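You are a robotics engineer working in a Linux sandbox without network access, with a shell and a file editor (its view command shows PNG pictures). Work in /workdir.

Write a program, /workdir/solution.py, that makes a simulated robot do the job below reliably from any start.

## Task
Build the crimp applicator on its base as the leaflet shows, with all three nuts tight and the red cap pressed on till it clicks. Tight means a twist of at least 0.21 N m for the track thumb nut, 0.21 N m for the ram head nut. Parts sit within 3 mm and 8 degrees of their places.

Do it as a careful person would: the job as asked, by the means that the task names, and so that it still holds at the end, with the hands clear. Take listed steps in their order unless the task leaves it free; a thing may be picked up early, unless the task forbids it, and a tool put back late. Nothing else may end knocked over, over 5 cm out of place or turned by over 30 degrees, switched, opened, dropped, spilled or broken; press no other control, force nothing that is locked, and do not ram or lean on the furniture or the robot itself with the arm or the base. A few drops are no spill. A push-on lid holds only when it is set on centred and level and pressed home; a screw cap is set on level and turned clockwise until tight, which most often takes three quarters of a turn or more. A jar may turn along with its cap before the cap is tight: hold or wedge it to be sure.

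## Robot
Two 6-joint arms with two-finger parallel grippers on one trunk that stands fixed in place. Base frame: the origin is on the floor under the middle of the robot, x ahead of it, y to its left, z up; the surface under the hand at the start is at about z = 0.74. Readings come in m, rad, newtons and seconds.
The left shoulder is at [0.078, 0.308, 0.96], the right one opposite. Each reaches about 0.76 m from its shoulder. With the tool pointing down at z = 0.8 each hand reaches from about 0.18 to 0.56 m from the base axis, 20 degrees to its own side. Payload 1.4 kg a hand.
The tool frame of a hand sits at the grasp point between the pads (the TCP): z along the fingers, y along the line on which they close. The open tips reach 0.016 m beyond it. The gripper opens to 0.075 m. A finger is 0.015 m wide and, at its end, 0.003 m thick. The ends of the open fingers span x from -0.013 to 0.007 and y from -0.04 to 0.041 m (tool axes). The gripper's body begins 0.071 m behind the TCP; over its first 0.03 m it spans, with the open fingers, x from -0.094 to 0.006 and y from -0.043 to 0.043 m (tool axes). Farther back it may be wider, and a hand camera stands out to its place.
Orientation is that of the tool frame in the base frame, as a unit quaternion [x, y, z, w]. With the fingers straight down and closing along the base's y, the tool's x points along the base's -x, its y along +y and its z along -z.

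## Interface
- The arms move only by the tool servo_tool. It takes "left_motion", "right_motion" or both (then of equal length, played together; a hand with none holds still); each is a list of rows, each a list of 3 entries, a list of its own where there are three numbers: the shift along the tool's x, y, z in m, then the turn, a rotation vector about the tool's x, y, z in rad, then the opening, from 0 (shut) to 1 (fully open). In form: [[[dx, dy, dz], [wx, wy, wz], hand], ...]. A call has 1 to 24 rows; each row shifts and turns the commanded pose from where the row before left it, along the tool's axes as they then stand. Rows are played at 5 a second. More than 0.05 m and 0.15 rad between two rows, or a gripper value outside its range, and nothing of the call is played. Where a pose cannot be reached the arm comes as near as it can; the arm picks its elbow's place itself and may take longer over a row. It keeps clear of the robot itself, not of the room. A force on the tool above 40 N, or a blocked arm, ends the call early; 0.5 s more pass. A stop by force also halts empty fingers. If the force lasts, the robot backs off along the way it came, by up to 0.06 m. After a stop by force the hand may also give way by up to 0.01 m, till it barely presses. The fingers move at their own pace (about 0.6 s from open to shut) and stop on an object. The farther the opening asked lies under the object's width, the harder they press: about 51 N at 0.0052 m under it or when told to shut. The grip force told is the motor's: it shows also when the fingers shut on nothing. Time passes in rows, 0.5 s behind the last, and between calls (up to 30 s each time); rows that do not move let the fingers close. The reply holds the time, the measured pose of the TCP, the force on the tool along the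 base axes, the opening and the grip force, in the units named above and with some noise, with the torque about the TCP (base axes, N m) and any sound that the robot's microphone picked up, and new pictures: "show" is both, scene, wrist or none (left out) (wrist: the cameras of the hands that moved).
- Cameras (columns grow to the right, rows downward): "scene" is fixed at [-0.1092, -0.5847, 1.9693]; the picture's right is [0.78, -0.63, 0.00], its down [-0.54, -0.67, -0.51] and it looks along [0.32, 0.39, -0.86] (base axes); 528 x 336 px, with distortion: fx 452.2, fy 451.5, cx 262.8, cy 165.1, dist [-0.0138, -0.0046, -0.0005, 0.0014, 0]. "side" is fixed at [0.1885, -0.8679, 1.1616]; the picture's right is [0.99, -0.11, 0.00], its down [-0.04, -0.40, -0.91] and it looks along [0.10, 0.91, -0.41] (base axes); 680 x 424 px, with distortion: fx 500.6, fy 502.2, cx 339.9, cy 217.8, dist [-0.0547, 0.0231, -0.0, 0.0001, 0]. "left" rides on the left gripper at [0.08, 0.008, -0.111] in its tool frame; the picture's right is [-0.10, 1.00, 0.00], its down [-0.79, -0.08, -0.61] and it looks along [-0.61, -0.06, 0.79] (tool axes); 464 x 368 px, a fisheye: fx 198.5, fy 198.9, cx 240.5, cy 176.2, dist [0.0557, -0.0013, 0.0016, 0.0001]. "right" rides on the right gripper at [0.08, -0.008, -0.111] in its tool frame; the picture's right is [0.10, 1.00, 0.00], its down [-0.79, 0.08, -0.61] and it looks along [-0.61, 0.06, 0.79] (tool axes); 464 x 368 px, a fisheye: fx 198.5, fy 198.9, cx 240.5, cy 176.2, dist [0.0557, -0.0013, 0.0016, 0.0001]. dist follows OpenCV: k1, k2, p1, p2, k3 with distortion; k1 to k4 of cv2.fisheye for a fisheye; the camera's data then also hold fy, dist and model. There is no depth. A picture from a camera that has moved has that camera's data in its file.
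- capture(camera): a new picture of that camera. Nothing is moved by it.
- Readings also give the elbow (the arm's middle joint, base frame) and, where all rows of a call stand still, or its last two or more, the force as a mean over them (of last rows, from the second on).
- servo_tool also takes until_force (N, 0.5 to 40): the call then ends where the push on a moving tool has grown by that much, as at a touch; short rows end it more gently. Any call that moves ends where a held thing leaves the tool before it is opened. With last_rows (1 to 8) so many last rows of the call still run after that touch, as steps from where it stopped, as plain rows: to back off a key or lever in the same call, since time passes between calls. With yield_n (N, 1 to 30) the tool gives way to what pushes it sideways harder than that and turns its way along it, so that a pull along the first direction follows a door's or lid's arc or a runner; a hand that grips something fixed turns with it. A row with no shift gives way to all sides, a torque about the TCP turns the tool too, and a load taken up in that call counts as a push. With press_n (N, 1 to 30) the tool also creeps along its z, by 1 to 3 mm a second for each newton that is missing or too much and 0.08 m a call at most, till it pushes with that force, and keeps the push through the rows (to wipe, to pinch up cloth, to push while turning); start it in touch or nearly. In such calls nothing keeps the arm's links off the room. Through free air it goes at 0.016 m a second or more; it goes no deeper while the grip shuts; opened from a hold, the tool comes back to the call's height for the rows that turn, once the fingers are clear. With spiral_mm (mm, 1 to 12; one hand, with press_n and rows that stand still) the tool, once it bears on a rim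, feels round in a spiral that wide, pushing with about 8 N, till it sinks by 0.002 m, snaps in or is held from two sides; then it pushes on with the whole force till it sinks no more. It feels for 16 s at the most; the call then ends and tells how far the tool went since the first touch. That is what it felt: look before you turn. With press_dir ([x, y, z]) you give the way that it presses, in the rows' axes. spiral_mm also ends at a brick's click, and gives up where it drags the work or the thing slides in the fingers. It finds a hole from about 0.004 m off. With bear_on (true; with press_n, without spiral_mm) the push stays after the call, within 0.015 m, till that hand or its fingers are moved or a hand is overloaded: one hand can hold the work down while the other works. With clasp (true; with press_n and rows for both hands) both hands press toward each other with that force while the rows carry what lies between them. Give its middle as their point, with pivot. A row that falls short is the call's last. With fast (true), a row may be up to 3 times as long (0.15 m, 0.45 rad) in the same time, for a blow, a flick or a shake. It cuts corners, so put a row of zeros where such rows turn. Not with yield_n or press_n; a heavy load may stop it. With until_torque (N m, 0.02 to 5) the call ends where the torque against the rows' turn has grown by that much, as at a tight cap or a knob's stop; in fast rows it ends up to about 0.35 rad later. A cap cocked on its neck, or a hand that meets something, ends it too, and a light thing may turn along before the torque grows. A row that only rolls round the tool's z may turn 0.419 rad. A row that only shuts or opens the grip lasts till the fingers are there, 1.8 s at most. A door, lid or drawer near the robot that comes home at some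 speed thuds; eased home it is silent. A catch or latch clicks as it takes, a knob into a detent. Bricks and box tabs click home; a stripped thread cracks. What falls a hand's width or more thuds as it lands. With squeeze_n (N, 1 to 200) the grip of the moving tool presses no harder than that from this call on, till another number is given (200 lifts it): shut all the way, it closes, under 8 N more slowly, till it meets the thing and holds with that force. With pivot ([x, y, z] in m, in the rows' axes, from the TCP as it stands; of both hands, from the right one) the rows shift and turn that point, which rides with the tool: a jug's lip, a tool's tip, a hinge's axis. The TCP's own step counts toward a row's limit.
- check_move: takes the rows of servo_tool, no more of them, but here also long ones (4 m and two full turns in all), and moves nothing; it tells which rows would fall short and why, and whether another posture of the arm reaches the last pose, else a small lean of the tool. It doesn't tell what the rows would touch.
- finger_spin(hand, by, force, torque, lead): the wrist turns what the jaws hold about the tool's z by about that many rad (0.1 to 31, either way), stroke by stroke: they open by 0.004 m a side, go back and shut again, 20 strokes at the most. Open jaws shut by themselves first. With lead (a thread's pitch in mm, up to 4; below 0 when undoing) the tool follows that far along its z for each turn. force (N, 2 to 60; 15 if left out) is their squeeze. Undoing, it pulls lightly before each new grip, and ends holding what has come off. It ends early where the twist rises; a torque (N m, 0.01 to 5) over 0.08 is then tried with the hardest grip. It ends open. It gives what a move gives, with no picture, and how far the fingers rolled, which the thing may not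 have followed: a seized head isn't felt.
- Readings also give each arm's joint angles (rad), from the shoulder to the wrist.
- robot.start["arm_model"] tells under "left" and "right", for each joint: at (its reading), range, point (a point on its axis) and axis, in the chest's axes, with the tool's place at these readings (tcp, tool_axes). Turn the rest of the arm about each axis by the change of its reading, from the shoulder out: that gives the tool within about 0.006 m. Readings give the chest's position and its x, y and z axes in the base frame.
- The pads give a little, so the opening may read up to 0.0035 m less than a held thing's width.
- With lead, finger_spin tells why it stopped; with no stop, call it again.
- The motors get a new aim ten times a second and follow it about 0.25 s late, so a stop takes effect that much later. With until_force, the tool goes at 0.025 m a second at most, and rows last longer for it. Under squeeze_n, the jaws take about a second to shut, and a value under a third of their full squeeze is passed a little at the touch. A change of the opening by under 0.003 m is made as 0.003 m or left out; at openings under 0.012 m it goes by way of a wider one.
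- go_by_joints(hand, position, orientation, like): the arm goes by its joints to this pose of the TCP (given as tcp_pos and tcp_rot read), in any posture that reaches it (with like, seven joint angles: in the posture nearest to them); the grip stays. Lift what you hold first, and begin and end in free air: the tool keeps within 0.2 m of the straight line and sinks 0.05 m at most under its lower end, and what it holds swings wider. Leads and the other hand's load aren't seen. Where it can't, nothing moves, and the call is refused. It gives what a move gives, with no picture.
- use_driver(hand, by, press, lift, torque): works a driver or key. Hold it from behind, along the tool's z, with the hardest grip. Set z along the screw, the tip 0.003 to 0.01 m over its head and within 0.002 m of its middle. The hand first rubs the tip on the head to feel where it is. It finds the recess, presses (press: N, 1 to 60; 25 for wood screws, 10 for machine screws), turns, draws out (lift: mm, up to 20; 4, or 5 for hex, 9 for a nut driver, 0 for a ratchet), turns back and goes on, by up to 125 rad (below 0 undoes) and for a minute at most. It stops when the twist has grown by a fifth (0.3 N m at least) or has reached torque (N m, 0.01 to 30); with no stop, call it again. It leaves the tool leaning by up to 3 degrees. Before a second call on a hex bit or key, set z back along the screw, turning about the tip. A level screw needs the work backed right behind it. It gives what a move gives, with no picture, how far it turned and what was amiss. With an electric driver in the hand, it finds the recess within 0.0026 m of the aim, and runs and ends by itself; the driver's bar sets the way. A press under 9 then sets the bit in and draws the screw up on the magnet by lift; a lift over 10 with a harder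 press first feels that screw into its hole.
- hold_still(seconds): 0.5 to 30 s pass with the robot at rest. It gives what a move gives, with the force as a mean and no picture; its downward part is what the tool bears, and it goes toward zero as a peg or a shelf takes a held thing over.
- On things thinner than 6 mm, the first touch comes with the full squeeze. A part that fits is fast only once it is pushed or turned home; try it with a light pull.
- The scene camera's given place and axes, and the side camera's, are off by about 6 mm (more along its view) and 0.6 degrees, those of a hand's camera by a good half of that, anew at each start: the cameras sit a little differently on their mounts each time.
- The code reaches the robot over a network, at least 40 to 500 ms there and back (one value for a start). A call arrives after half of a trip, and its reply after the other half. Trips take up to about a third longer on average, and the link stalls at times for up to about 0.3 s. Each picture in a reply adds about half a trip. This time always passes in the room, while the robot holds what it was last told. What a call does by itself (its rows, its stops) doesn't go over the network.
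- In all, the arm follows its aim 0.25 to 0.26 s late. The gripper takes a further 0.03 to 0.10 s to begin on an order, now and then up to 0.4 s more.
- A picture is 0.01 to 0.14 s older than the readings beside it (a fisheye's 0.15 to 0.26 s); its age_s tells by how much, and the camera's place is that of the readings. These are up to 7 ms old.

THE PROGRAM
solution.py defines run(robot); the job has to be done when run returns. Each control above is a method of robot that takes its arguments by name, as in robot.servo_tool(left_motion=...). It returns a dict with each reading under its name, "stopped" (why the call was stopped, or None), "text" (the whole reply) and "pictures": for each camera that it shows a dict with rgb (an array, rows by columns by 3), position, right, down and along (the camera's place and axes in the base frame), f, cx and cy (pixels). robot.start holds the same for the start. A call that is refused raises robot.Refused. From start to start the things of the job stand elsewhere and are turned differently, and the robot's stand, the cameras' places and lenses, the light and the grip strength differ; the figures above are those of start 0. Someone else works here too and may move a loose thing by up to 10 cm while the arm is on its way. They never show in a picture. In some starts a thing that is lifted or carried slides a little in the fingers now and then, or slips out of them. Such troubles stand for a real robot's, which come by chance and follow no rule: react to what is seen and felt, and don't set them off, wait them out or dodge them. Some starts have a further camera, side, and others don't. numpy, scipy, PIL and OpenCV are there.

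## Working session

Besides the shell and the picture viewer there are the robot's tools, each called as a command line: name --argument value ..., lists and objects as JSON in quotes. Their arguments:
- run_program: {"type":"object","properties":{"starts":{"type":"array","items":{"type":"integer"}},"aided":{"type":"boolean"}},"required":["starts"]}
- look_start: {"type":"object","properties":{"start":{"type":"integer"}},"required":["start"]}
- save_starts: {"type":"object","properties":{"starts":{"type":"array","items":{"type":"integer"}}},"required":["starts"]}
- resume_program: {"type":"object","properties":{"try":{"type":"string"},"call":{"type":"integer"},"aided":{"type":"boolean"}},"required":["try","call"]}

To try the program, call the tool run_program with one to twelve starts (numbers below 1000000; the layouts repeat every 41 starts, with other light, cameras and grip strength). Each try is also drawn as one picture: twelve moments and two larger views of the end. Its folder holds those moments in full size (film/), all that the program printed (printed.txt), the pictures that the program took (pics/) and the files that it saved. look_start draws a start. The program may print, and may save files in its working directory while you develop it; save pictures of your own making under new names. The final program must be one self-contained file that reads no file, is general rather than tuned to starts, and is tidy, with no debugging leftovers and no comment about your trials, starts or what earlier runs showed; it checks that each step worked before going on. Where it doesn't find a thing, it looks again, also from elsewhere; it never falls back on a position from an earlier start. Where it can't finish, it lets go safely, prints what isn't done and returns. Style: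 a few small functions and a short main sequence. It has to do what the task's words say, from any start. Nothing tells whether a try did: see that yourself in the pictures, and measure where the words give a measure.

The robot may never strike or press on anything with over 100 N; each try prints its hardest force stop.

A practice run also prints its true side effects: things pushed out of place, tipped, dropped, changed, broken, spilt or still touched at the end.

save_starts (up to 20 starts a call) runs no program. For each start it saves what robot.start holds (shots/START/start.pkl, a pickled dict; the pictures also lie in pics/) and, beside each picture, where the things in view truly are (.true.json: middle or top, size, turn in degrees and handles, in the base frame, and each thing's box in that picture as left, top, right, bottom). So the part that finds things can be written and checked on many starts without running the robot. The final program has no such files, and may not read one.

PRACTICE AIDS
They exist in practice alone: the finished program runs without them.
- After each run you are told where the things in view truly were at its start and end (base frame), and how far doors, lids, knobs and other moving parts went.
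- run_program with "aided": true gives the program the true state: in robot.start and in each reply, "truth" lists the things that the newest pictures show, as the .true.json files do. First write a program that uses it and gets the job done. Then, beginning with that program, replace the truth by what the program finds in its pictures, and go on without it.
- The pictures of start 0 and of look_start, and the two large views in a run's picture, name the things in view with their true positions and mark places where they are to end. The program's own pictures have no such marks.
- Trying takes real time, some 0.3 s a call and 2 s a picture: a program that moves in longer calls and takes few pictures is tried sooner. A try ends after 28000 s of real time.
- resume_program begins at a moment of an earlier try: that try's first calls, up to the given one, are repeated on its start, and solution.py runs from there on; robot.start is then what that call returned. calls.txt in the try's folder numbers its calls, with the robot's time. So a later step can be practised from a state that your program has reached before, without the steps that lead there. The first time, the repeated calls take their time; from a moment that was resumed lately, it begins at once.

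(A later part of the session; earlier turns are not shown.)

```bash
cd /workdir; cat src/a_geometry.py src/b_models.py
```

```text
"""Builds the crimp applicator with two soft arms that see through their hand cameras."""
import copy
import itertools
from dataclasses import dataclass, field
from functools import cached_property, lru_cache

import cv2
import numpy as np
from scipy.ndimage import gaussian_filter
from scipy.optimize import least_squares
from scipy.sparse.csgraph import dijkstra
from scipy.spatial import ConvexHull, cKDTree
from scipy.spatial.transform import Rotation

MM = 1e-3
DEG = np.pi / 180
UP = np.array([0.0, 0.0, 1.0])
TABLE_Z = 0.74


class Trouble(Exception):
    """A step did not work out; it may be tried again."""


# ---------------------------------------------------------------- poses (4 x 4 matrices, or arrays of them)

def pose(position=(0, 0, 0), rotation=np.eye(3)):
    position, rotation = np.asarray(position, float), np.asarray(rotation, float)
    matrix = np.tile(np.eye(4), np.broadcast_shapes(position.shape[:-1], rotation.shape[:-2]) + (1, 1))
    matrix[..., :3, :3], matrix[..., :3, 3] = rotation, position
    return matrix


def shift(x=0.0, y=0.0, z=0.0):
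    return pose(np.stack(np.broadcast_arrays(x, y, z), -1))


def turn(axis, angle):
    angle = np.asarray(angle, float)
    i, j = {"x": (1, 2), "y": (2, 0), "z": (0, 1)}[axis]
    matrix = np.tile(np.eye(4), angle.shape + (1, 1))
    matrix[..., i, i] = matrix[..., j, j] = np.cos(angle)
    matrix[..., j, i], matrix[..., i, j] = np.sin(angle), -np.sin(angle)
    return matrix


def products(*sets):
    """All products of one pose from each set."""
    result = np.eye(4)[None]
    for poses in sets:
        result = (result[:, None] @ np.reshape(poses, (1, -1, 4, 4))).reshape(-1, 4, 4)
    return result


def inverse(matrix):
    return np.linalg.inv(matrix)


def carry(matrix, points):
    origin = matrix[..., None, :3, 3] if matrix.ndim > 2 else matrix[:3, 3]
    return points @ np.swapaxes(matrix[..., :3, :3], -1, -2) + origin


def nudged(matrix, step):
    """The pose after a shift and a turn about its own origin, both along the outer axes."""
    step = np.asarray(step, float)
    return pose(matrix[..., :3, 3] + step[..., :3], Rotation.from_rotvec(step[..., 3:]).as_matrix() @ matrix[..., :3, :3])


def gap(to, start):
    """The step that nudges one pose to another."""
    twist = Rotation.from_matrix(to[..., :3, :3] @ np.swapaxes(start[..., :3, :3], -1, -2)).as_rotvec()
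    return np.concatenate([to[..., :3, 3] - start[..., :3, 3], twist], -1)


def raised(matrix, height):
    return shift(z=height) @ matrix


def norm(vectors):
    return np.linalg.norm(vectors, axis=-1)


def unit(vectors):
    return vectors / (norm(vectors)[..., None] + 1e-12)


def angle_between(a, b):
    return np.arccos(np.clip(np.sum(unit(a) * unit(b), -1), -1, 1))


def heading(matrix):
    return np.arctan2(matrix[1, 0], matrix[0, 0])


def spread(millimetres, degrees):
    """Standard deviations of a pose."""
    return np.r_[np.broadcast_to(millimetres, 3) * MM, np.broadcast_to(degrees, 3) * DEG]


# ---------------------------------------------------------------- shapes (given in mm)

class Shape:
    """A rigid thing as convex solids, with points along the edges that a camera can see."""
    SPACING = 2.0 * MM
    FACES = 14

    def __init__(self):
        self.planes = np.zeros((0, self.FACES, 4))
        self.corners, self.rods, self.colours, self.creases = [], [], [], []
        self.points, self.tangents = np.zeros((0, 3)), np.zeros((0, 3))

    def add_edge(self, points, tangents):
        self.points = np.vstack([self.points, points])
        self.tangents = np.vstack([self.tangents, unit(tangents)])
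        return self

    def line(self, *corners):
        corners = np.array(corners, float) * MM
        for a, b in zip(corners, corners[1:]):
            steps = norm(b - a) / self.SPACING
            count = max(1, round(min(steps, 2 * np.sqrt(steps) + 3)))
            along = (np.arange(count)[:, None] + 0.75) / (count + 0.5)
            self.add_edge(a + along * (b - a), np.tile(b - a, (count, 1)))
        return self

    def circle(self, x, y, radius, z):
        angles = np.linspace(0, 2 * np.pi, max(10, round(2 * np.pi * radius * MM / self.SPACING)), endpoint=False)
        cos, sin = np.cos(angles), np.sin(angles)
        points = np.c_[x + radius * cos, y + radius * sin, np.full(len(cos), z)] * MM
        return self.add_edge(points, np.c_[-sin, cos, 0 * cos])

    def slot(self, x, y, size_x, size_y, z):
        signs = ((-1, -1), (1, -1), (1, 1), (-1, 1), (-1, -1))
        return self.line(*[(x + a * size_x / 2, y + b * size_y / 2, z) for a, b in signs])

    def solid(self, corners, colour=None, edges=True):
        corners = np.array(corners, float)
        hull = ConvexHull(corners)
        planes = hull.equations[np.unique(hull.equations.round(3) + 0.0, axis=0, return_index=True)[1]]
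        padded = np.tile([0, 0, 0, -1.0], (self.FACES, 1))
        padded[:len(planes)] = planes * [1, 1, 1, MM]
        self.planes = np.concatenate([self.planes, padded[None]])
        self.corners.append(corners * MM)
        self.colours.append(colour)
        for face, others in enumerate(hull.neighbors):
            for other in others[others > face]:
                if hull.equations[face, :3] @ hull.equations[other, :3] < 0.98:
                    ends = corners[np.intersect1d(hull.simplices[face], hull.simplices[other])]
                    self.creases.append(ends * MM)
                    if edges:
                        self.line(*ends)
        return self

    def box(self, xs, ys, zs, colour=None, edges=True):
        return self.solid(list(itertools.product(xs, ys, zs)), colour, edges)

    def rod(self, x, y, radius, zs, colour=None, bore=0):
        angles = np.arange(12) * np.pi / 6
        self.solid([(x + radius * np.cos(a), y + radius * np.sin(a), z) for a in angles for z in zs], colour, False)
        self.rods.append(np.array([x, y, radius, *zs]) * MM)
        for z in zs:
            self.circle(x, y, radius, z)
            if bore:
                self.circle(x, y, bore, z)
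        return self

    @cached_property
    def vertices(self):
        return np.vstack(self.corners)

    @cached_property
    def bounds(self):
        return np.array([self.vertices.min(0), self.vertices.max(0)])

    @cached_property
    def probes(self):
        """Points all along the solids' edges, for telling whether two things touch."""
        points = np.vstack([np.linspace(a, b, 2 + int(norm(b - a) / (5 * MM))) for a, b in self.creases])
        return points[np.unique(np.round(points / (2 * MM)), axis=0, return_index=True)[1]]

    def outline(self, eye):
        """Edge points and tangents, with the flanks of the round solids as seen from the eye."""
        points, tangents = [self.points], [self.tangents]
        for x, y, radius, low, high in self.rods:
            offset = eye[:2] - (x, y)
            if norm(offset) > 1.5 * radius:
                count = max(2, round((high - low) / self.SPACING))
                heights = low + (np.arange(count) + 0.5) * (high - low) / count
                for side in (-1, 1):
                    angle = np.arctan2(offset[1], offset[0]) + side * np.arccos(radius / norm(offset))
                    flank = (x + radius * np.cos(angle), y + radius * np.sin(angle))
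                    points.append(np.c_[np.tile(flank, (count, 1)), heights])
                    tangents.append(np.tile(UP, (count, 1)))
        return np.vstack(points), np.vstack(tangents)


def placed_planes(things):
    """The faces of all solids of the given (shape, pose) pairs in the room."""
    return np.concatenate([shape.planes @ inverse(at) for shape, at in things] + [np.zeros((0, Shape.FACES, 4))])


def ray_entries(eye, points, planes, slack=0.0):
    """For each solid and each ray from the eye to a point: the share of the way at which it enters, or inf."""
    start = (planes[..., :3] @ eye + planes[..., 3] + slack).astype(np.float32)[..., None]
    rate = planes[..., :3].astype(np.float32) @ (points - eye).astype(np.float32).T
    with np.errstate(divide="ignore", invalid="ignore"):
        share = -start / rate
    enter = np.where(rate < 0, share, 0).max(1)
    leave = np.where(rate >= 0, share, np.inf).min(1)
    return np.where(enter < leave, enter, np.inf)


def hidden(eye, points, planes, slack=0.25 * MM):
    return (ray_entries(eye, points, planes, slack) < 1).any(0)


def nearest_solid(shape, relative, points, limit):
    """For each relative pose: how near the points come to the shape's solids, up to the limit."""
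    placed = carry(relative.astype(np.float32), points.astype(np.float32))
    rows, columns = np.nonzero(((placed > shape.bounds[0] - limit) & (placed < shape.bounds[1] + limit)).all(-1))
    placed, result = placed[rows, columns], np.full(len(relative), limit)
    for planes, corners in zip(shape.planes, shape.corners):
        near = ((placed > corners.min(0) - limit) & (placed < corners.max(0) + limit)).all(-1)
        np.minimum.at(result, rows[near], (placed[near] @ planes[:, :3].T + planes[:, 3]).max(-1))
    return result


def clearance(shape, poses, things, limit=15 * MM):
    """For each pose of the shape: how far it stays from the things, up to the limit; negative where it cuts in."""
    result = np.full(len(poses), limit)
    for other, at in things:
        relative = inverse(at) @ poses
        corners = carry(relative, shape.vertices)
        near = ((corners.max(1) > other.bounds[0] - limit) & (corners.min(1) < other.bounds[1] + limit)).all(-1)
        near &= result > -3 * MM
        if near.any():
            distance = nearest_solid(other, relative[near], shape.probes, limit)
            if len(other.probes) < 3000:
                distance = np.minimum(distance, nearest_solid(shape, inverse(relative[near]), other.probes, limit))
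            result[near] = np.minimum(result[near], distance)
    return result


# ---------------------------------------------------------------- the things of the job (mm)

STUDS = ((-15, 80), (-15, 20))
PIVOT, STOP_PIN, TOWER = (36, 70), (36, 14), (32, -50)
PLATE_TOP, STUD_TOP, PIVOT_TOP, TOWER_TOP, BLOCK_TOP, CHANNEL_TOP = 17.8, 70, 50, 76, 30, 44
RAM_TOP, RAM_STUD_TOP = 102, 134


def base_shape():
    base = Shape().box((-60, 60), (-105, 105), (0, PLATE_TOP))
    base.box((10, 56), (-76, -24), (PLATE_TOP, TOWER_TOP)).slot(*TOWER, 20.8, 20.8, TOWER_TOP)
    base.box((-37, 10), (-68, -32), (PLATE_TOP, BLOCK_TOP))
    for x in (-3, -25):
        base.slot(x, -50, 9.1, 19, BLOCK_TOP)
    for side in (-1, 1):
        outer, inner, floor = (-50 + side * y for y in (42, 30.2, 36.6))
        for xs, ys in (((-54.85, -41.15), (outer, floor)), ((-54.85, -50.6), (inner, floor)), ((-45.4, -41.15), (inner, floor))):
            base.box(xs, ys, (PLATE_TOP, CHANNEL_TOP), edges=False)
        rim = [(-54.85, outer), (-54.85, inner), (-50.6, inner), (-50.6, floor),
               (-45.4, floor), (-45.4, inner), (-41.15, inner), (-41.15, outer)]
        for z in (PLATE_TOP, CHANNEL_TOP):
            base.line(*[(x, y, z) for x, y in rim + rim[:1]])
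        for x, y in rim[:2] + rim[6:]:
            base.line((x, y, PLATE_TOP), (x, y, CHANNEL_TOP))
    for stud in STUDS:
        base.rod(*stud, 3.9, (PLATE_TOP, STUD_TOP - 0.8))
    base.rod(*PIVOT, 2.8, (PLATE_TOP, PIVOT_TOP))
    return base.rod(*STOP_PIN, 7, (PLATE_TOP, 30)).rod(*STOP_PIN, 2.4, (30, 44))


BASE = base_shape()
TABLE = Shape().box((-2000, 2000), (-2000, 2000), (-50, 0), edges=False)
LEAFLET = Shape().solid([(x, y, z) for y in (-250, 270) for x, z in ((170, 0), (350, 270), (350, 0))], edges=False)
TRUNK = Shape().box((-80, 172), (-440, 440), (820, 870)).rod(60, 300, 62, (870, 1020)).rod(60, -300, 62, (870, 1020))
# The room that loose parts may take up, and the room of what stands beside the work.
CLUTTER = Shape().box((-300, 170), (-520, 520), (0, 112), edges=False)
NEIGHBOURS = Shape().box((-300, 400), (-900, -520), (0, 70), edges=False)
BOARD_TOP = 8
# The boards have their origins in their middles; these are their usual places beside the base.
LEFT_BOARD, LEFT_PLACE = Shape().box((-135, 135), (-130, 130), (0, BOARD_TOP)), shift(-0.05, 0.28)
RIGHT_BOARD, RIGHT_PLACE = Shape().box((-135, 135), (-132.5, 132.5), (0, BOARD_TOP)), shift(-0.05, -0.2825)


def with_holders(shape):
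    return (shape.box((55, 101), (64.5, 110.5), (8, 44), "blue").box((80, 104), (-107.5, 32.5), (8, 42), "blue")
            .box((8, 32), (-101.5, 26.5), (8, 18), "blue").box((-48, -28), (-106.5, -18.5), (8, 24), "blue"))


HOLDERS, RACK = with_holders(Shape()), with_holders(Shape().box(*RIGHT_BOARD.bounds.T / MM))

ROUND, HALVES = turn("z", np.arange(24) * 15 * DEG), turn("z", [0, np.pi])
UPRIGHT, OVER, ON_SIDE, ON_FACE = np.eye(4), turn("y", np.pi), turn("x", np.pi / 2), turn("y", np.pi / 2)


@dataclass(eq=False)
class Kind:
    """A sort of part: z is up when it sits in its place, and 0 at its underside."""
    name: str
    shape: Shape
    alike: np.ndarray  # the poses in which it looks and works as it does unturned
    rests: tuple       # the ways in which it lies still on a table
    pinches: tuple     # where fingers take it: point, closing axis, width, cost
    lift: float = 30   # how far it is raised to be clear of a holder
    weight: float = 0  # in N, where it is enough to bend the arm

    @property
    def is_round(self):
        return len(self.alike) >= len(ROUND)

    @property
    def size(self):
        return norm(np.ptp(self.shape.bounds, axis=0))

    def centre(self, poses):
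        return poses[..., :3, :] @ np.r_[self.shape.bounds.mean(0), 1]

    def resting(self, spots, turns):
        """The part's poses when it is turned so and lies with its middle over the spots."""
        low = carry(turns, self.shape.vertices)[..., 2].min(-1)
        middle = self.centre(turns)
        return pose(spots) @ shift(-middle[..., 0], -middle[..., 1], -low) @ turns

    def squared(self, at):
        """The same pose of a round part, with its y axis level."""
        return at @ turn("z", np.arctan2(-at[2, 1], -at[2, 0])) if self.is_round else at


def either_way_up(alike, height):
    return products(alike, [UPRIGHT, shift(z=height * MM) @ OVER])


def ring(name, radius, height, colour, rests=(UPRIGHT,)):
    shape = Shape().rod(0, 0, radius, (0.5, height - 0.5), colour, 4.2)
    return Kind(name, shape, either_way_up(ROUND, height), rests, [((0, 0, height / 2), "y", 2 * radius, 0)])


def dial(name, radius, colour):
    shape = Shape().rod(0, 0, radius, (0.9, 9.2), colour, 4.1)
    return Kind(name, shape, ROUND, (UPRIGHT,), [((0, 0, 5), "y", 2 * radius, 0)])


def nut(name, height, colour, bores):
    shape = Shape().rod(0, 0, 8.5, (0.4, 6.2), colour).rod(0, 0, 14, (6.2, height), colour)
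    for z in bores:
        shape.circle(0, 0, 4.2, z)
    return Kind(name, shape, ROUND, (UPRIGHT, OVER, ON_FACE), [((0, 0, 10.5), "y", 27.5, 0)])


def bar(name, xs, ys, height, colour, holes, alike, weight=0.0):
    shape = Shape().box(xs, ys, (0.15, height - 0.15), colour)
    for (y, radius), z in itertools.product(holes, (0.15, height - 0.15)):
        shape.circle(0, y, radius, z)
    pinches = [((sum(xs) / 2, sum(ys) / 2 + y, height / 2), "x", xs[1] - xs[0], abs(y) / 30) for y in (0, -12, 12)]
    return Kind(name, shape, alike, (UPRIGHT,), pinches, weight=weight)


def anvil(name, colour):
    profile = ((-9, 0.9), (9, 0.9), (-9, 20.7), (9, 20.7), (-1.6, 25.8), (1.6, 25.8))
    shape = Shape().solid([(x, y, z) for x in (-4, 4) for y, z in profile], colour)
    return Kind(name, shape, HALVES, (UPRIGHT, ON_FACE, ON_SIDE), [((0, 0, 19), "x", 8, 0), ((0, 0, 17), "y", 18, 0.3)])


def crimper(name, colour):
    shape = Shape().box((-4.9, 4.9), (-12.9, 12.9), (44.2, 57.8), colour).box((-3.1, 3.1), (-8, 8), (0.5, 44.2), colour)
    return Kind(name, shape, HALVES, (ON_FACE,), [((0, 0, 51), "x", 10, 0), ((0, 0, 51), "y", 26, 0)], 52, 0.5)


def ram():
    shape = Shape().box((-10, 10), (-10, 10), (1.5, 58), "silver").box((-66, 12), (-13.9, 13.9), (58.2, 67.8), "silver")
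    shape.rod(0, 0, 3.7, (67.8, 99), "silver")
    for x, z in itertools.product((-35, -57), (58.2, 67.8)):
        shape.slot(x, 0, 7, 17, z)
    pinches = [((-12, 0, 63), "y", 28, 0), ((-28, 0, 63), "y", 28, 0.5), ((0, 0, 80), "x", 7.5, 3), ((0, 0, 36), "x", 20, 1)]
    return Kind("ram", shape, UPRIGHT[None], (*turn("x", [94 * DEG, -94 * DEG]), turn("y", -45.3 * DEG)), pinches, 55, 3.4)


def guard():
    shape = Shape().box((-2.5, 2.5), (-35.9, 35.9), (58.2, 69.9), "gold").box((-2.1, 2.1), (-35.8, 35.8), (0, 58.2))
    return Kind("guard", shape, HALVES, (ON_FACE,), [((0, y, 63), "x", 5, abs(y) / 30) for y in (0, -12, 12)], 35)


BUSH, WASHER = ring("pivot bush", 12.3, 12, "gold", (UPRIGHT, ON_FACE)), ring("drag washer", 10.9, 8, "orange", (UPRIGHT, ON_FACE))
SPACER = ring("track spacer", 9.9, 16, "silver", (UPRIGHT, ON_FACE))
WIRE_ANVIL, INSULATION_ANVIL = anvil("wire anvil", "gold"), anvil("insulation anvil", "silver")
WIRE_CRIMPER, INSULATION_CRIMPER = crimper("wire crimper", "gold"), crimper("insulation crimper", "silver")
WIRE_DIAL, INSULATION_DIAL = dial("wire dial", 20.85, "black"), dial("insulation dial", 16.4, "orange")
THUMB_NUT, HEAD_NUT = nut("thumb nut", 14.7, "black", (0.4, 14.7)), nut("head nut", 15.4, "silver", (0.4,))
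LEVER = bar("feed lever", (-10, 10), (-38.2, 40.2), 10, "orange", ((28.2, 4.4), (-28.2, 3.36)), either_way_up(UPRIGHT, 10))
TRACK = bar("feed track", (-20, 22), (-72, 50.3), 10, "silver", ((30, 4.3), (-30, 4.3)), UPRIGHT[None], 1.0)
GUIDE = bar("strip guide", (-12, 12), (-46, 46), 8, "black", ((30, 4.4), (-30, 4.4)), either_way_up(HALVES, 8))
CAP = Kind("red cap", Shape().rod(0, 0, 8.9, (0.3, 12.8), "red"), ROUND, (UPRIGHT, ON_FACE), [((0, 0, 7), "y", 18, 0)])
RAM, GUARD = ram(), guard()
# Where parts stand in their holders on the right board.
HOMES = {kind: shift(*np.array(place) * MM) for kind, place in (
    (RAM, (78, 87.5, 9.8)), (GUARD, (-37.5, -63, 10)), (WIRE_CRIMPER, (92, -2.5, 9.9)), (INSULATION_CRIMPER, (92, -72.5, 9.9)),
    (WIRE_ANVIL, (20, -2.5, 10)), (INSULATION_ANVIL, (20, -72.5, 10)))}


@dataclass(eq=False)
class Step:
    """A line of the leaflet: the part, its place on the base, and its underside's height on meeting pin or slot."""
    kind: Kind
    place: tuple
    entry: float
    span: float = 0  # how far from its middle it meets them

    @property
    def seat(self):
        return shift(*np.array(self.place) * MM)


def on_studs(kind, height):
    return [Step(kind, (*stud, height), STUD_TOP) for stud in STUDS]


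STEPS = [Step(BUSH, (*PIVOT, 18), PIVOT_TOP),
         Step(WIRE_ANVIL, (-3, -50, 18), BLOCK_TOP, 9), Step(INSULATION_ANVIL, (-25, -50, 18), BLOCK_TOP, 9),
         Step(LEVER, (36, 42, 30), PIVOT_TOP, 28), *on_studs(SPACER, 18),
         Step(CAP, (*PIVOT, 40), PIVOT_TOP), Step(TRACK, (-15, 50, 34), STUD_TOP, 30),
         Step(GUIDE, (-15, 50, 42), STUD_TOP, 30), *on_studs(WASHER, 50), *on_studs(THUMB_NUT, 58),
         Step(RAM, (*TOWER, 34), TOWER_TOP, 10),
         Step(WIRE_CRIMPER, (-3, -50, 58), RAM_TOP, 8), Step(INSULATION_CRIMPER, (-25, -50, 58), RAM_TOP, 8),
         Step(WIRE_DIAL, (*TOWER, 102), RAM_STUD_TOP), Step(INSULATION_DIAL, (*TOWER, 112), RAM_STUD_TOP),
         Step(GUARD, (-48, -50, 18), CHANNEL_TOP, 36), Step(HEAD_NUT, (*TOWER, 122), RAM_STUD_TOP)]
```

```bash
cd /workdir; cat src/c_hand.py src/d_vision.py
```

```text
# ---------------------------------------------------------------- the robot's build

OPENING = 0.075
FINGER_TIP = 15.5 * MM
# Cross sections of a finger: z, x of its far and near edge, y of its inner and outer face.
FINGER = np.array([(15.5, -3.0, 5.7, -0.6, 3.05), (-12, -28.8, 6.2, 0.9, 7.6),
                   (-38, -55, 6.7, 2.3, 17.9), (-52.7, -95, 6.9, 3.1, 23.7), (-63.4, -95, 7.1, 3.7, 24.2)])
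UPPER_ARM, FOREARM, WRIST, ELBOW_BEND, SHOULDER_OFFSET = 0.264, 0.2522, 0.074, 0.2402, 0.02
WRIST_TO_TCP = shift(0.044, 0, 0.1663)
JOINT_LOW = np.array([-1.6, -1.0, 0.42, -1.48, -1.48, -2.0])
JOINT_HIGH = np.array([1.6, 1.9, 2.9, 1.48, 1.48, 2.0])
FINGERS_DOWN = turn("y", np.pi)


@lru_cache(None)
def hand_shape(millimetres_open):
    hand = Shape()
    for side in (1, -1):
        sections = [[(x, side * (millimetres_open / 2 + y), z) for x in (far, near) for y in (inner, outer)]
                    for z, far, near, inner, outer in FINGER]
        for lower, upper in zip(sections, sections[1:]):
            hand.solid(lower + upper, edges=False)
            hand.line(lower[3], upper[3])
        hand.line(sections[0][2], sections[3][2]).line(sections[0][0], sections[1][0], sections[2][0])
    half = max(46, millimetres_open / 2 + 24)
    hand.box((-97, 9), (-half, half), (-73, -60), edges=False).box((-100, 8), (-46, 46), (-92, -73), edges=False)
    hand.box((-106, -10), (-38, 38), (-215, -92), edges=False)
    return hand


@lru_cache(None)
def hand_with_camera(millimetres_open):
    hand = Shape()
    for corners in hand_shape(millimetres_open).corners:
        hand.solid(corners / MM, edges=False)
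    return hand.box((-10, 75), (-14, 14), (-126, -110), edges=False).box((70, 103), (-22, 22), (-136, -101), edges=False)


# The room round a hand that the other arm keeps out of.
HAND_ZONE = (Shape().box((-156, 58), (-96, 96), (-300, -20), edges=False).box((58, 140), (-60, 60), (-175, -65), edges=False)
             .box((-65, 35), (-65, 65), (-20, 45), edges=False))
LINK_ZONE = Shape().box((-90, 90), (-85, 85), (-60, 320), edges=False)


def shoulder(sign):
    return np.array([0.06, -0.3 * sign, 0.96])


def forward(sign, joints):
    """The hand's pose for the joint angles: swing, shoulder, elbow, wrist pitch, wrist yaw, roll."""
    swing, lift, elbow, pitch, yaw, roll = np.moveaxis(joints, -1, 0)
    slopes = np.stack([lift, lift + elbow - ELBOW_BEND, lift + elbow + pitch], -1)
    lengths = (UPPER_ARM, FOREARM, WRIST)
    wrist = shift(SHOULDER_OFFSET + np.sin(slopes) @ lengths, 0, np.cos(slopes) @ lengths)
    return (pose(shoulder(sign)) @ turn("z", swing) @ wrist @ turn("y", slopes[..., 2])
            @ turn("x", yaw) @ turn("z", roll) @ WRIST_TO_TCP)


def links(sign, joints):
    """The poses of the upper arm and the forearm, with z along them."""
    upper = pose(shoulder(sign)) @ turn("z", joints[0]) @ shift(SHOULDER_OFFSET) @ turn("y", joints[1])
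    return upper, upper @ shift(z=UPPER_ARM) @ turn("y", joints[2] - ELBOW_BEND)


def backward(sign, hands):
    """The joint angles for the hand's pose; NaN where it is out of reach."""
    wrist = hands @ inverse(WRIST_TO_TCP)
    x, y, z = np.moveaxis(wrist[..., :3, 3] - shoulder(sign), -1, 0)
    swing = np.arctan2(y, x)
    axes = turn("z", -swing) @ wrist
    slope = np.arctan2(axes[..., 0, 2], axes[..., 2, 2]) % (2 * np.pi)
    out, up = np.hypot(x, y) - SHOULDER_OFFSET - WRIST * np.sin(slope), z - WRIST * np.cos(slope)
    with np.errstate(invalid="ignore"):
        bend = np.arccos((out ** 2 + up ** 2 - UPPER_ARM ** 2 - FOREARM ** 2) / (2 * UPPER_ARM * FOREARM))
    lift = np.arctan2(out, up) - np.arctan2(FOREARM * np.sin(bend), UPPER_ARM + FOREARM * np.cos(bend))
    return np.stack([swing, lift, bend + ELBOW_BEND, slope - lift - bend - ELBOW_BEND,
                     np.arcsin(np.clip(-axes[..., 1, 2], -1, 1)), np.arctan2(axes[..., 1, 0], axes[..., 1, 1])], -1)


def joint_room(joints):
    """How far the joints are from their ends, in rad; negative where the posture can't be had."""
    return np.nan_to_num(np.minimum(joints - JOINT_LOW, JOINT_HIGH - joints).min(-1), nan=-1)


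def jacobian(sign, joints):
    return gap(forward(sign, joints + 1e-6 * np.eye(6)), forward(sign, joints)).T / 1e-6


def weight_levers(sign, joints):
    """Roughly the torques that the arm's own weight puts on its joints, in N m."""
    _, lift, elbow, pitch, yaw, _ = np.moveaxis(joints, -1, 0)
    slope = lift + elbow + pitch
    on_wrist = (0.65 + 0.6 * np.cos(yaw)) * np.sin(slope)
    on_elbow = on_wrist + 5.0 * np.sin(lift + elbow - ELBOW_BEND)
    on_yaw = 0.6 * np.sin(yaw) * np.cos(slope)
    return np.stack([0 * lift, on_elbow + 8.2 * np.sin(lift), on_elbow, on_wrist, on_yaw, 0 * lift], -1)


# ---------------------------------------------------------------- pictures and edge fitting

VIEW_ERROR = spread(0.3, 0.1)
PIXEL_ERROR = 0.6
FINE, MEDIUM, WIDE = (2, 2, 1.5, 1.5, 1.5), (4, 3, 3, 2, 2, 1.5, 1.5, 1.5), (7, 6, 5, 4, 3, 3, 2, 2, 1.5, 1.5, 1.5)


def sample(image, pixels):
    flat = pixels.astype(np.float32).reshape(len(pixels), -1, 2)
    return cv2.remap(image, flat, None, cv2.INTER_LINEAR).reshape(pixels.shape[:-1] + image.shape[2:])


def camera_pose(picture):
    u, _, v = np.linalg.svd(np.array([picture["right"], picture["down"], picture["along"]], float).T)
    return pose(picture["position"], u @ v)


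class View:
    """A fisheye picture, the camera's pose, and the things that ride in front of it."""

    def __init__(self, picture, at, riders=()):
        self.image = cv2.GaussianBlur(picture["rgb"].astype(np.float32), (0, 0), 0.6)
        self.focal, self.centre = np.array([picture["f"], picture["fy"]]), np.array([picture["cx"], picture["cy"]])
        self.lens = np.r_[np.ravel(picture["dist"])[::-1], 1]
        self.at, self.riders = at, list(riders)

    @property
    def eye(self):
        return self.at[:3, 3]

    def moved(self, at, riders=()):
        view = copy.copy(self)
        view.at, view.riders = at, list(riders)
        return view

    def project(self, points):
        local = (points - self.eye) @ self.at[:3, :3]
        radius = np.hypot(local[..., 0], local[..., 1]) + 1e-12
        angle = np.arctan2(radius, local[..., 2])
        return local[..., :2] * (angle * np.polyval(self.lens, angle ** 2) / radius)[..., None] * self.focal + self.centre

    def rays(self, pixels):
        offsets, angles = (pixels - self.centre) / self.focal, np.linspace(0, 1.6, 200)
        angle = np.interp(norm(offsets), angles * np.polyval(self.lens, angles ** 2), angles)[..., None]
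        return np.concatenate([unit(offsets) * np.sin(angle), np.cos(angle)], -1) @ self.at[:3, :3].T

    def depths(self, things):
        """For each pixel, how far it is to the nearest of the things or riders; 0 outside the picture."""
        pixels = np.dstack(np.meshgrid(*[np.arange(0.5, size, 2) for size in self.image.shape[1::-1]]))
        rays, depths = self.rays(pixels), self.within(pixels) * np.float32(1)
        for shape, at in [*things, *self.riders]:
            for planes, corners in zip(shape.planes @ inverse(at), shape.corners):
                ways = unit(carry(at, corners) - self.eye)
                middle = unit(ways.mean(0))
                some = rays @ middle > (ways @ middle).min() - 0.02
                entries = ray_entries(self.eye, self.eye + rays[some], planes[None], -1.5 * MM)[0]
                depths[some] = np.minimum(depths[some], entries)
        return cv2.erode(cv2.resize(depths, None, fx=2, fy=2, interpolation=cv2.INTER_NEAREST), np.ones((3, 3)))

    def within(self, pixels, rim=4):
        size = np.array(self.image.shape[1::-1]) - 1
        return (norm(pixels - self.centre) < 1.1 * self.focal[0] - rim) & ((pixels > rim) & (pixels < size - rim)).all(-1)

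    def visible(self, shape, at, others=()):
        """The shape's edge points and tangents that this view shows, in the shape's frame."""
        points, tangents = shape.outline(carry(inverse(at), self.eye))
        placed = carry(at, points)
        shown = self.within(self.project(placed))
        shown &= np.abs(np.sum(tangents @ at[:3, :3].T * unit(placed - self.eye), 1)) < 0.95
        shown[shown] = ~hidden(self.eye, placed[shown], placed_planes([(shape, at)]))
        others = [thing for thing in others if self.may_hide(thing, shape, at)]
        riders = [thing for thing in self.riders if thing[0] is not shape]
        for things, slack in ((others, 0.25 * MM), (riders, -0.4 * MM)):
            shown[shown] = ~hidden(self.eye, placed[shown], placed_planes(things), slack)
        return points[shown], tangents[shown]

    def may_hide(self, thing, shape, at):
        rays = [carry(place, each.bounds.mean(0)) - self.eye for each, place in (thing, (shape, at))]
        radii = [norm(np.ptp(each.bounds, axis=0)) / 2 for each in (thing[0], shape)]
        return angle_between(*rays) < np.arcsin(np.minimum(radii / norm(np.array(rays)), 1)).sum()

    def edge_frames(self, points, tangents):
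        pixels = self.project(points)
        along = unit(self.project(points + 1e-4 * tangents) - pixels)
        return pixels, along, np.c_[-along[:, 1], along[:, 0]]

    def match(self, points, tangents, reach):
        """For each edge point: its pixel, normal, the way to the picture's edge along it, and a weight."""
        pixels, along, normals = self.edge_frames(points, tangents)
        offsets = np.arange(-np.ceil(2 * reach) - 2, np.ceil(2 * reach) + 2.1) / 2
        grid = (pixels[:, None, None] + offsets[:, None, None] * normals[:, None, None]
                + np.array([-1.0, 0, 1])[:, None] * along[:, None, None])
        profile = sample(self.image, grid).mean(2)
        slope, offsets = norm(profile[:, 2:] - profile[:, :-2]) / np.sqrt(3), offsets[1:-1]
        inner = slope[:, 1:-1]
        merit = ((inner >= slope[:, 2:]) & (inner > slope[:, :-2])) * np.minimum(inner, 12 + 0.2 * inner)
        merit = merit * np.exp(-0.5 * (offsets[1:-1] / (0.7 * reach)) ** 2)
        rows, best = np.arange(len(points)), merit.argmax(1) + 1
        before, peak, after = slope[rows, best - 1], slope[rows, best], slope[rows, best + 1]
        found = merit.max(1) > 0
        ways = found * (offsets[best] + 0.25 * (before - after) / np.minimum(before - 2 * peak + after, -1e-6))
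        return pixels, normals, ways, found * peak ** 2 / (peak ** 2 + 36) / (1 + (ways / (0.25 * reach)) ** 2)

    def pull(self, points, tangents, origin, reach):
        """The normal equations for nudging edge points onto the picture's edges, and their weights."""
        pixels, normals, ways, weights = self.match(points, tangents, reach)
        moved = self.project(points + 1e-5 * np.eye(3)[:, None]) - pixels
        rates = np.sum(moved * normals, -1).T / 1e-5
        rates = np.c_[rates, np.cross(points - origin, rates)]
        weighted = rates.T * weights / PIXEL_ERROR ** 2
        return weighted @ rates, weighted @ ways, weights

    @cached_property
    def gradient(self):
        grey = cv2.GaussianBlur(self.image, (0, 0), 1.0).mean(2)
        return np.dstack([cv2.Sobel(grey, -1, 1, 0), cv2.Sobel(grey, -1, 0, 1)]) / 8

    def slid(self, shape, at, radius, others=(), twists=(-2, 0, 2)):
        """The pose, slid and turned across the picture to where its edges agree best."""
        points, tangents = self.visible(shape, at, others)
        if len(points) < 10:
            return at
        points, tangents = points[::1 + len(points) // 250], tangents[::1 + len(points) // 250]
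        centre = carry(at, points.mean(0))
        steps = np.stack(np.meshgrid(*[np.arange(-radius, radius + 1.0)] * 2), -1).reshape(-1, 2)
        rates = (self.project(centre + 1e-4 * np.eye(3)) - self.project(centre)).T / 1e-4
        choices = []
        for twist in twists:
            turned = nudged(pose(centre), np.r_[0, 0, 0, unit(centre - self.eye) * twist * DEG]) @ pose(-centre) @ at
            pixels, along, normals = self.edge_frames(carry(turned, points), tangents @ turned[:3, :3].T)
            slopes = sample(self.gradient, pixels[:, None] + steps)
            across, lengthwise = (np.abs(slopes @ way[:, :, None].astype(np.float32))[..., 0] for way in (normals, along))
            scores = ((across - lengthwise) / (np.hypot(across, lengthwise) + 3)).mean(0)
            choices.append((scores.max(), pose(np.linalg.pinv(rates) @ steps[scores.argmax()]) @ turned))
        return max(choices, key=lambda choice: choice[0])[1]


@dataclass
class Fit:
    at: np.ndarray
    information: np.ndarray
    support: float
    count: int


def fit(shape, guess, views, doubt, others=(), reaches=MEDIUM, start=None, view_error=VIEW_ERROR):
    """The pose that puts the shape's edges on those of the pictures; each camera may be a little off."""
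    prior = np.diag(doubt ** -2.0) if doubt.ndim == 1 else doubt
    at = guess if start is None else start
    seen_at, edges = [at] * len(views), [None] * len(views)
    for number, reach in enumerate(reaches):
        total, pull, parts, weights = np.zeros((6, 6)), prior @ gap(guess, at), {}, [np.zeros(0)]
        for i, view in enumerate(views):
            if number % 3 == 0:
                edges[i] = view.visible(shape, seen_at[i], others)
            points, tangents = edges[i]
            if len(points) > 3:
                stiffness, force, weight = view.pull(carry(seen_at[i], points), tangents @ seen_at[i][:3, :3].T,
                                                     seen_at[i][:3, 3], reach)
                lever = np.eye(6)
                lever[:3, 3:] = np.cross(np.eye(3), at[:3, 3] - view.eye).T
                error = lever * view_error ** 2 @ lever.T
                give, apart = inverse(np.eye(6) + stiffness @ error), gap(seen_at[i], at)
                total += give @ stiffness
                pull += give @ (force + stiffness @ apart)
                parts[i] = error @ give, stiffness, force + stiffness @ apart
                weights.append(weight)
        step = np.linalg.solve(total + prior, pull)
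        at = nudged(at, step)
        seen_at = [nudged(at, parts[i][0] @ (parts[i][2] - parts[i][1] @ step)) if i in parts else at
                   for i in range(len(views))]
    weights = np.concatenate(weights)
    return Fit(at, total, weights.sum() / max(len(weights), 1), len(weights))
```

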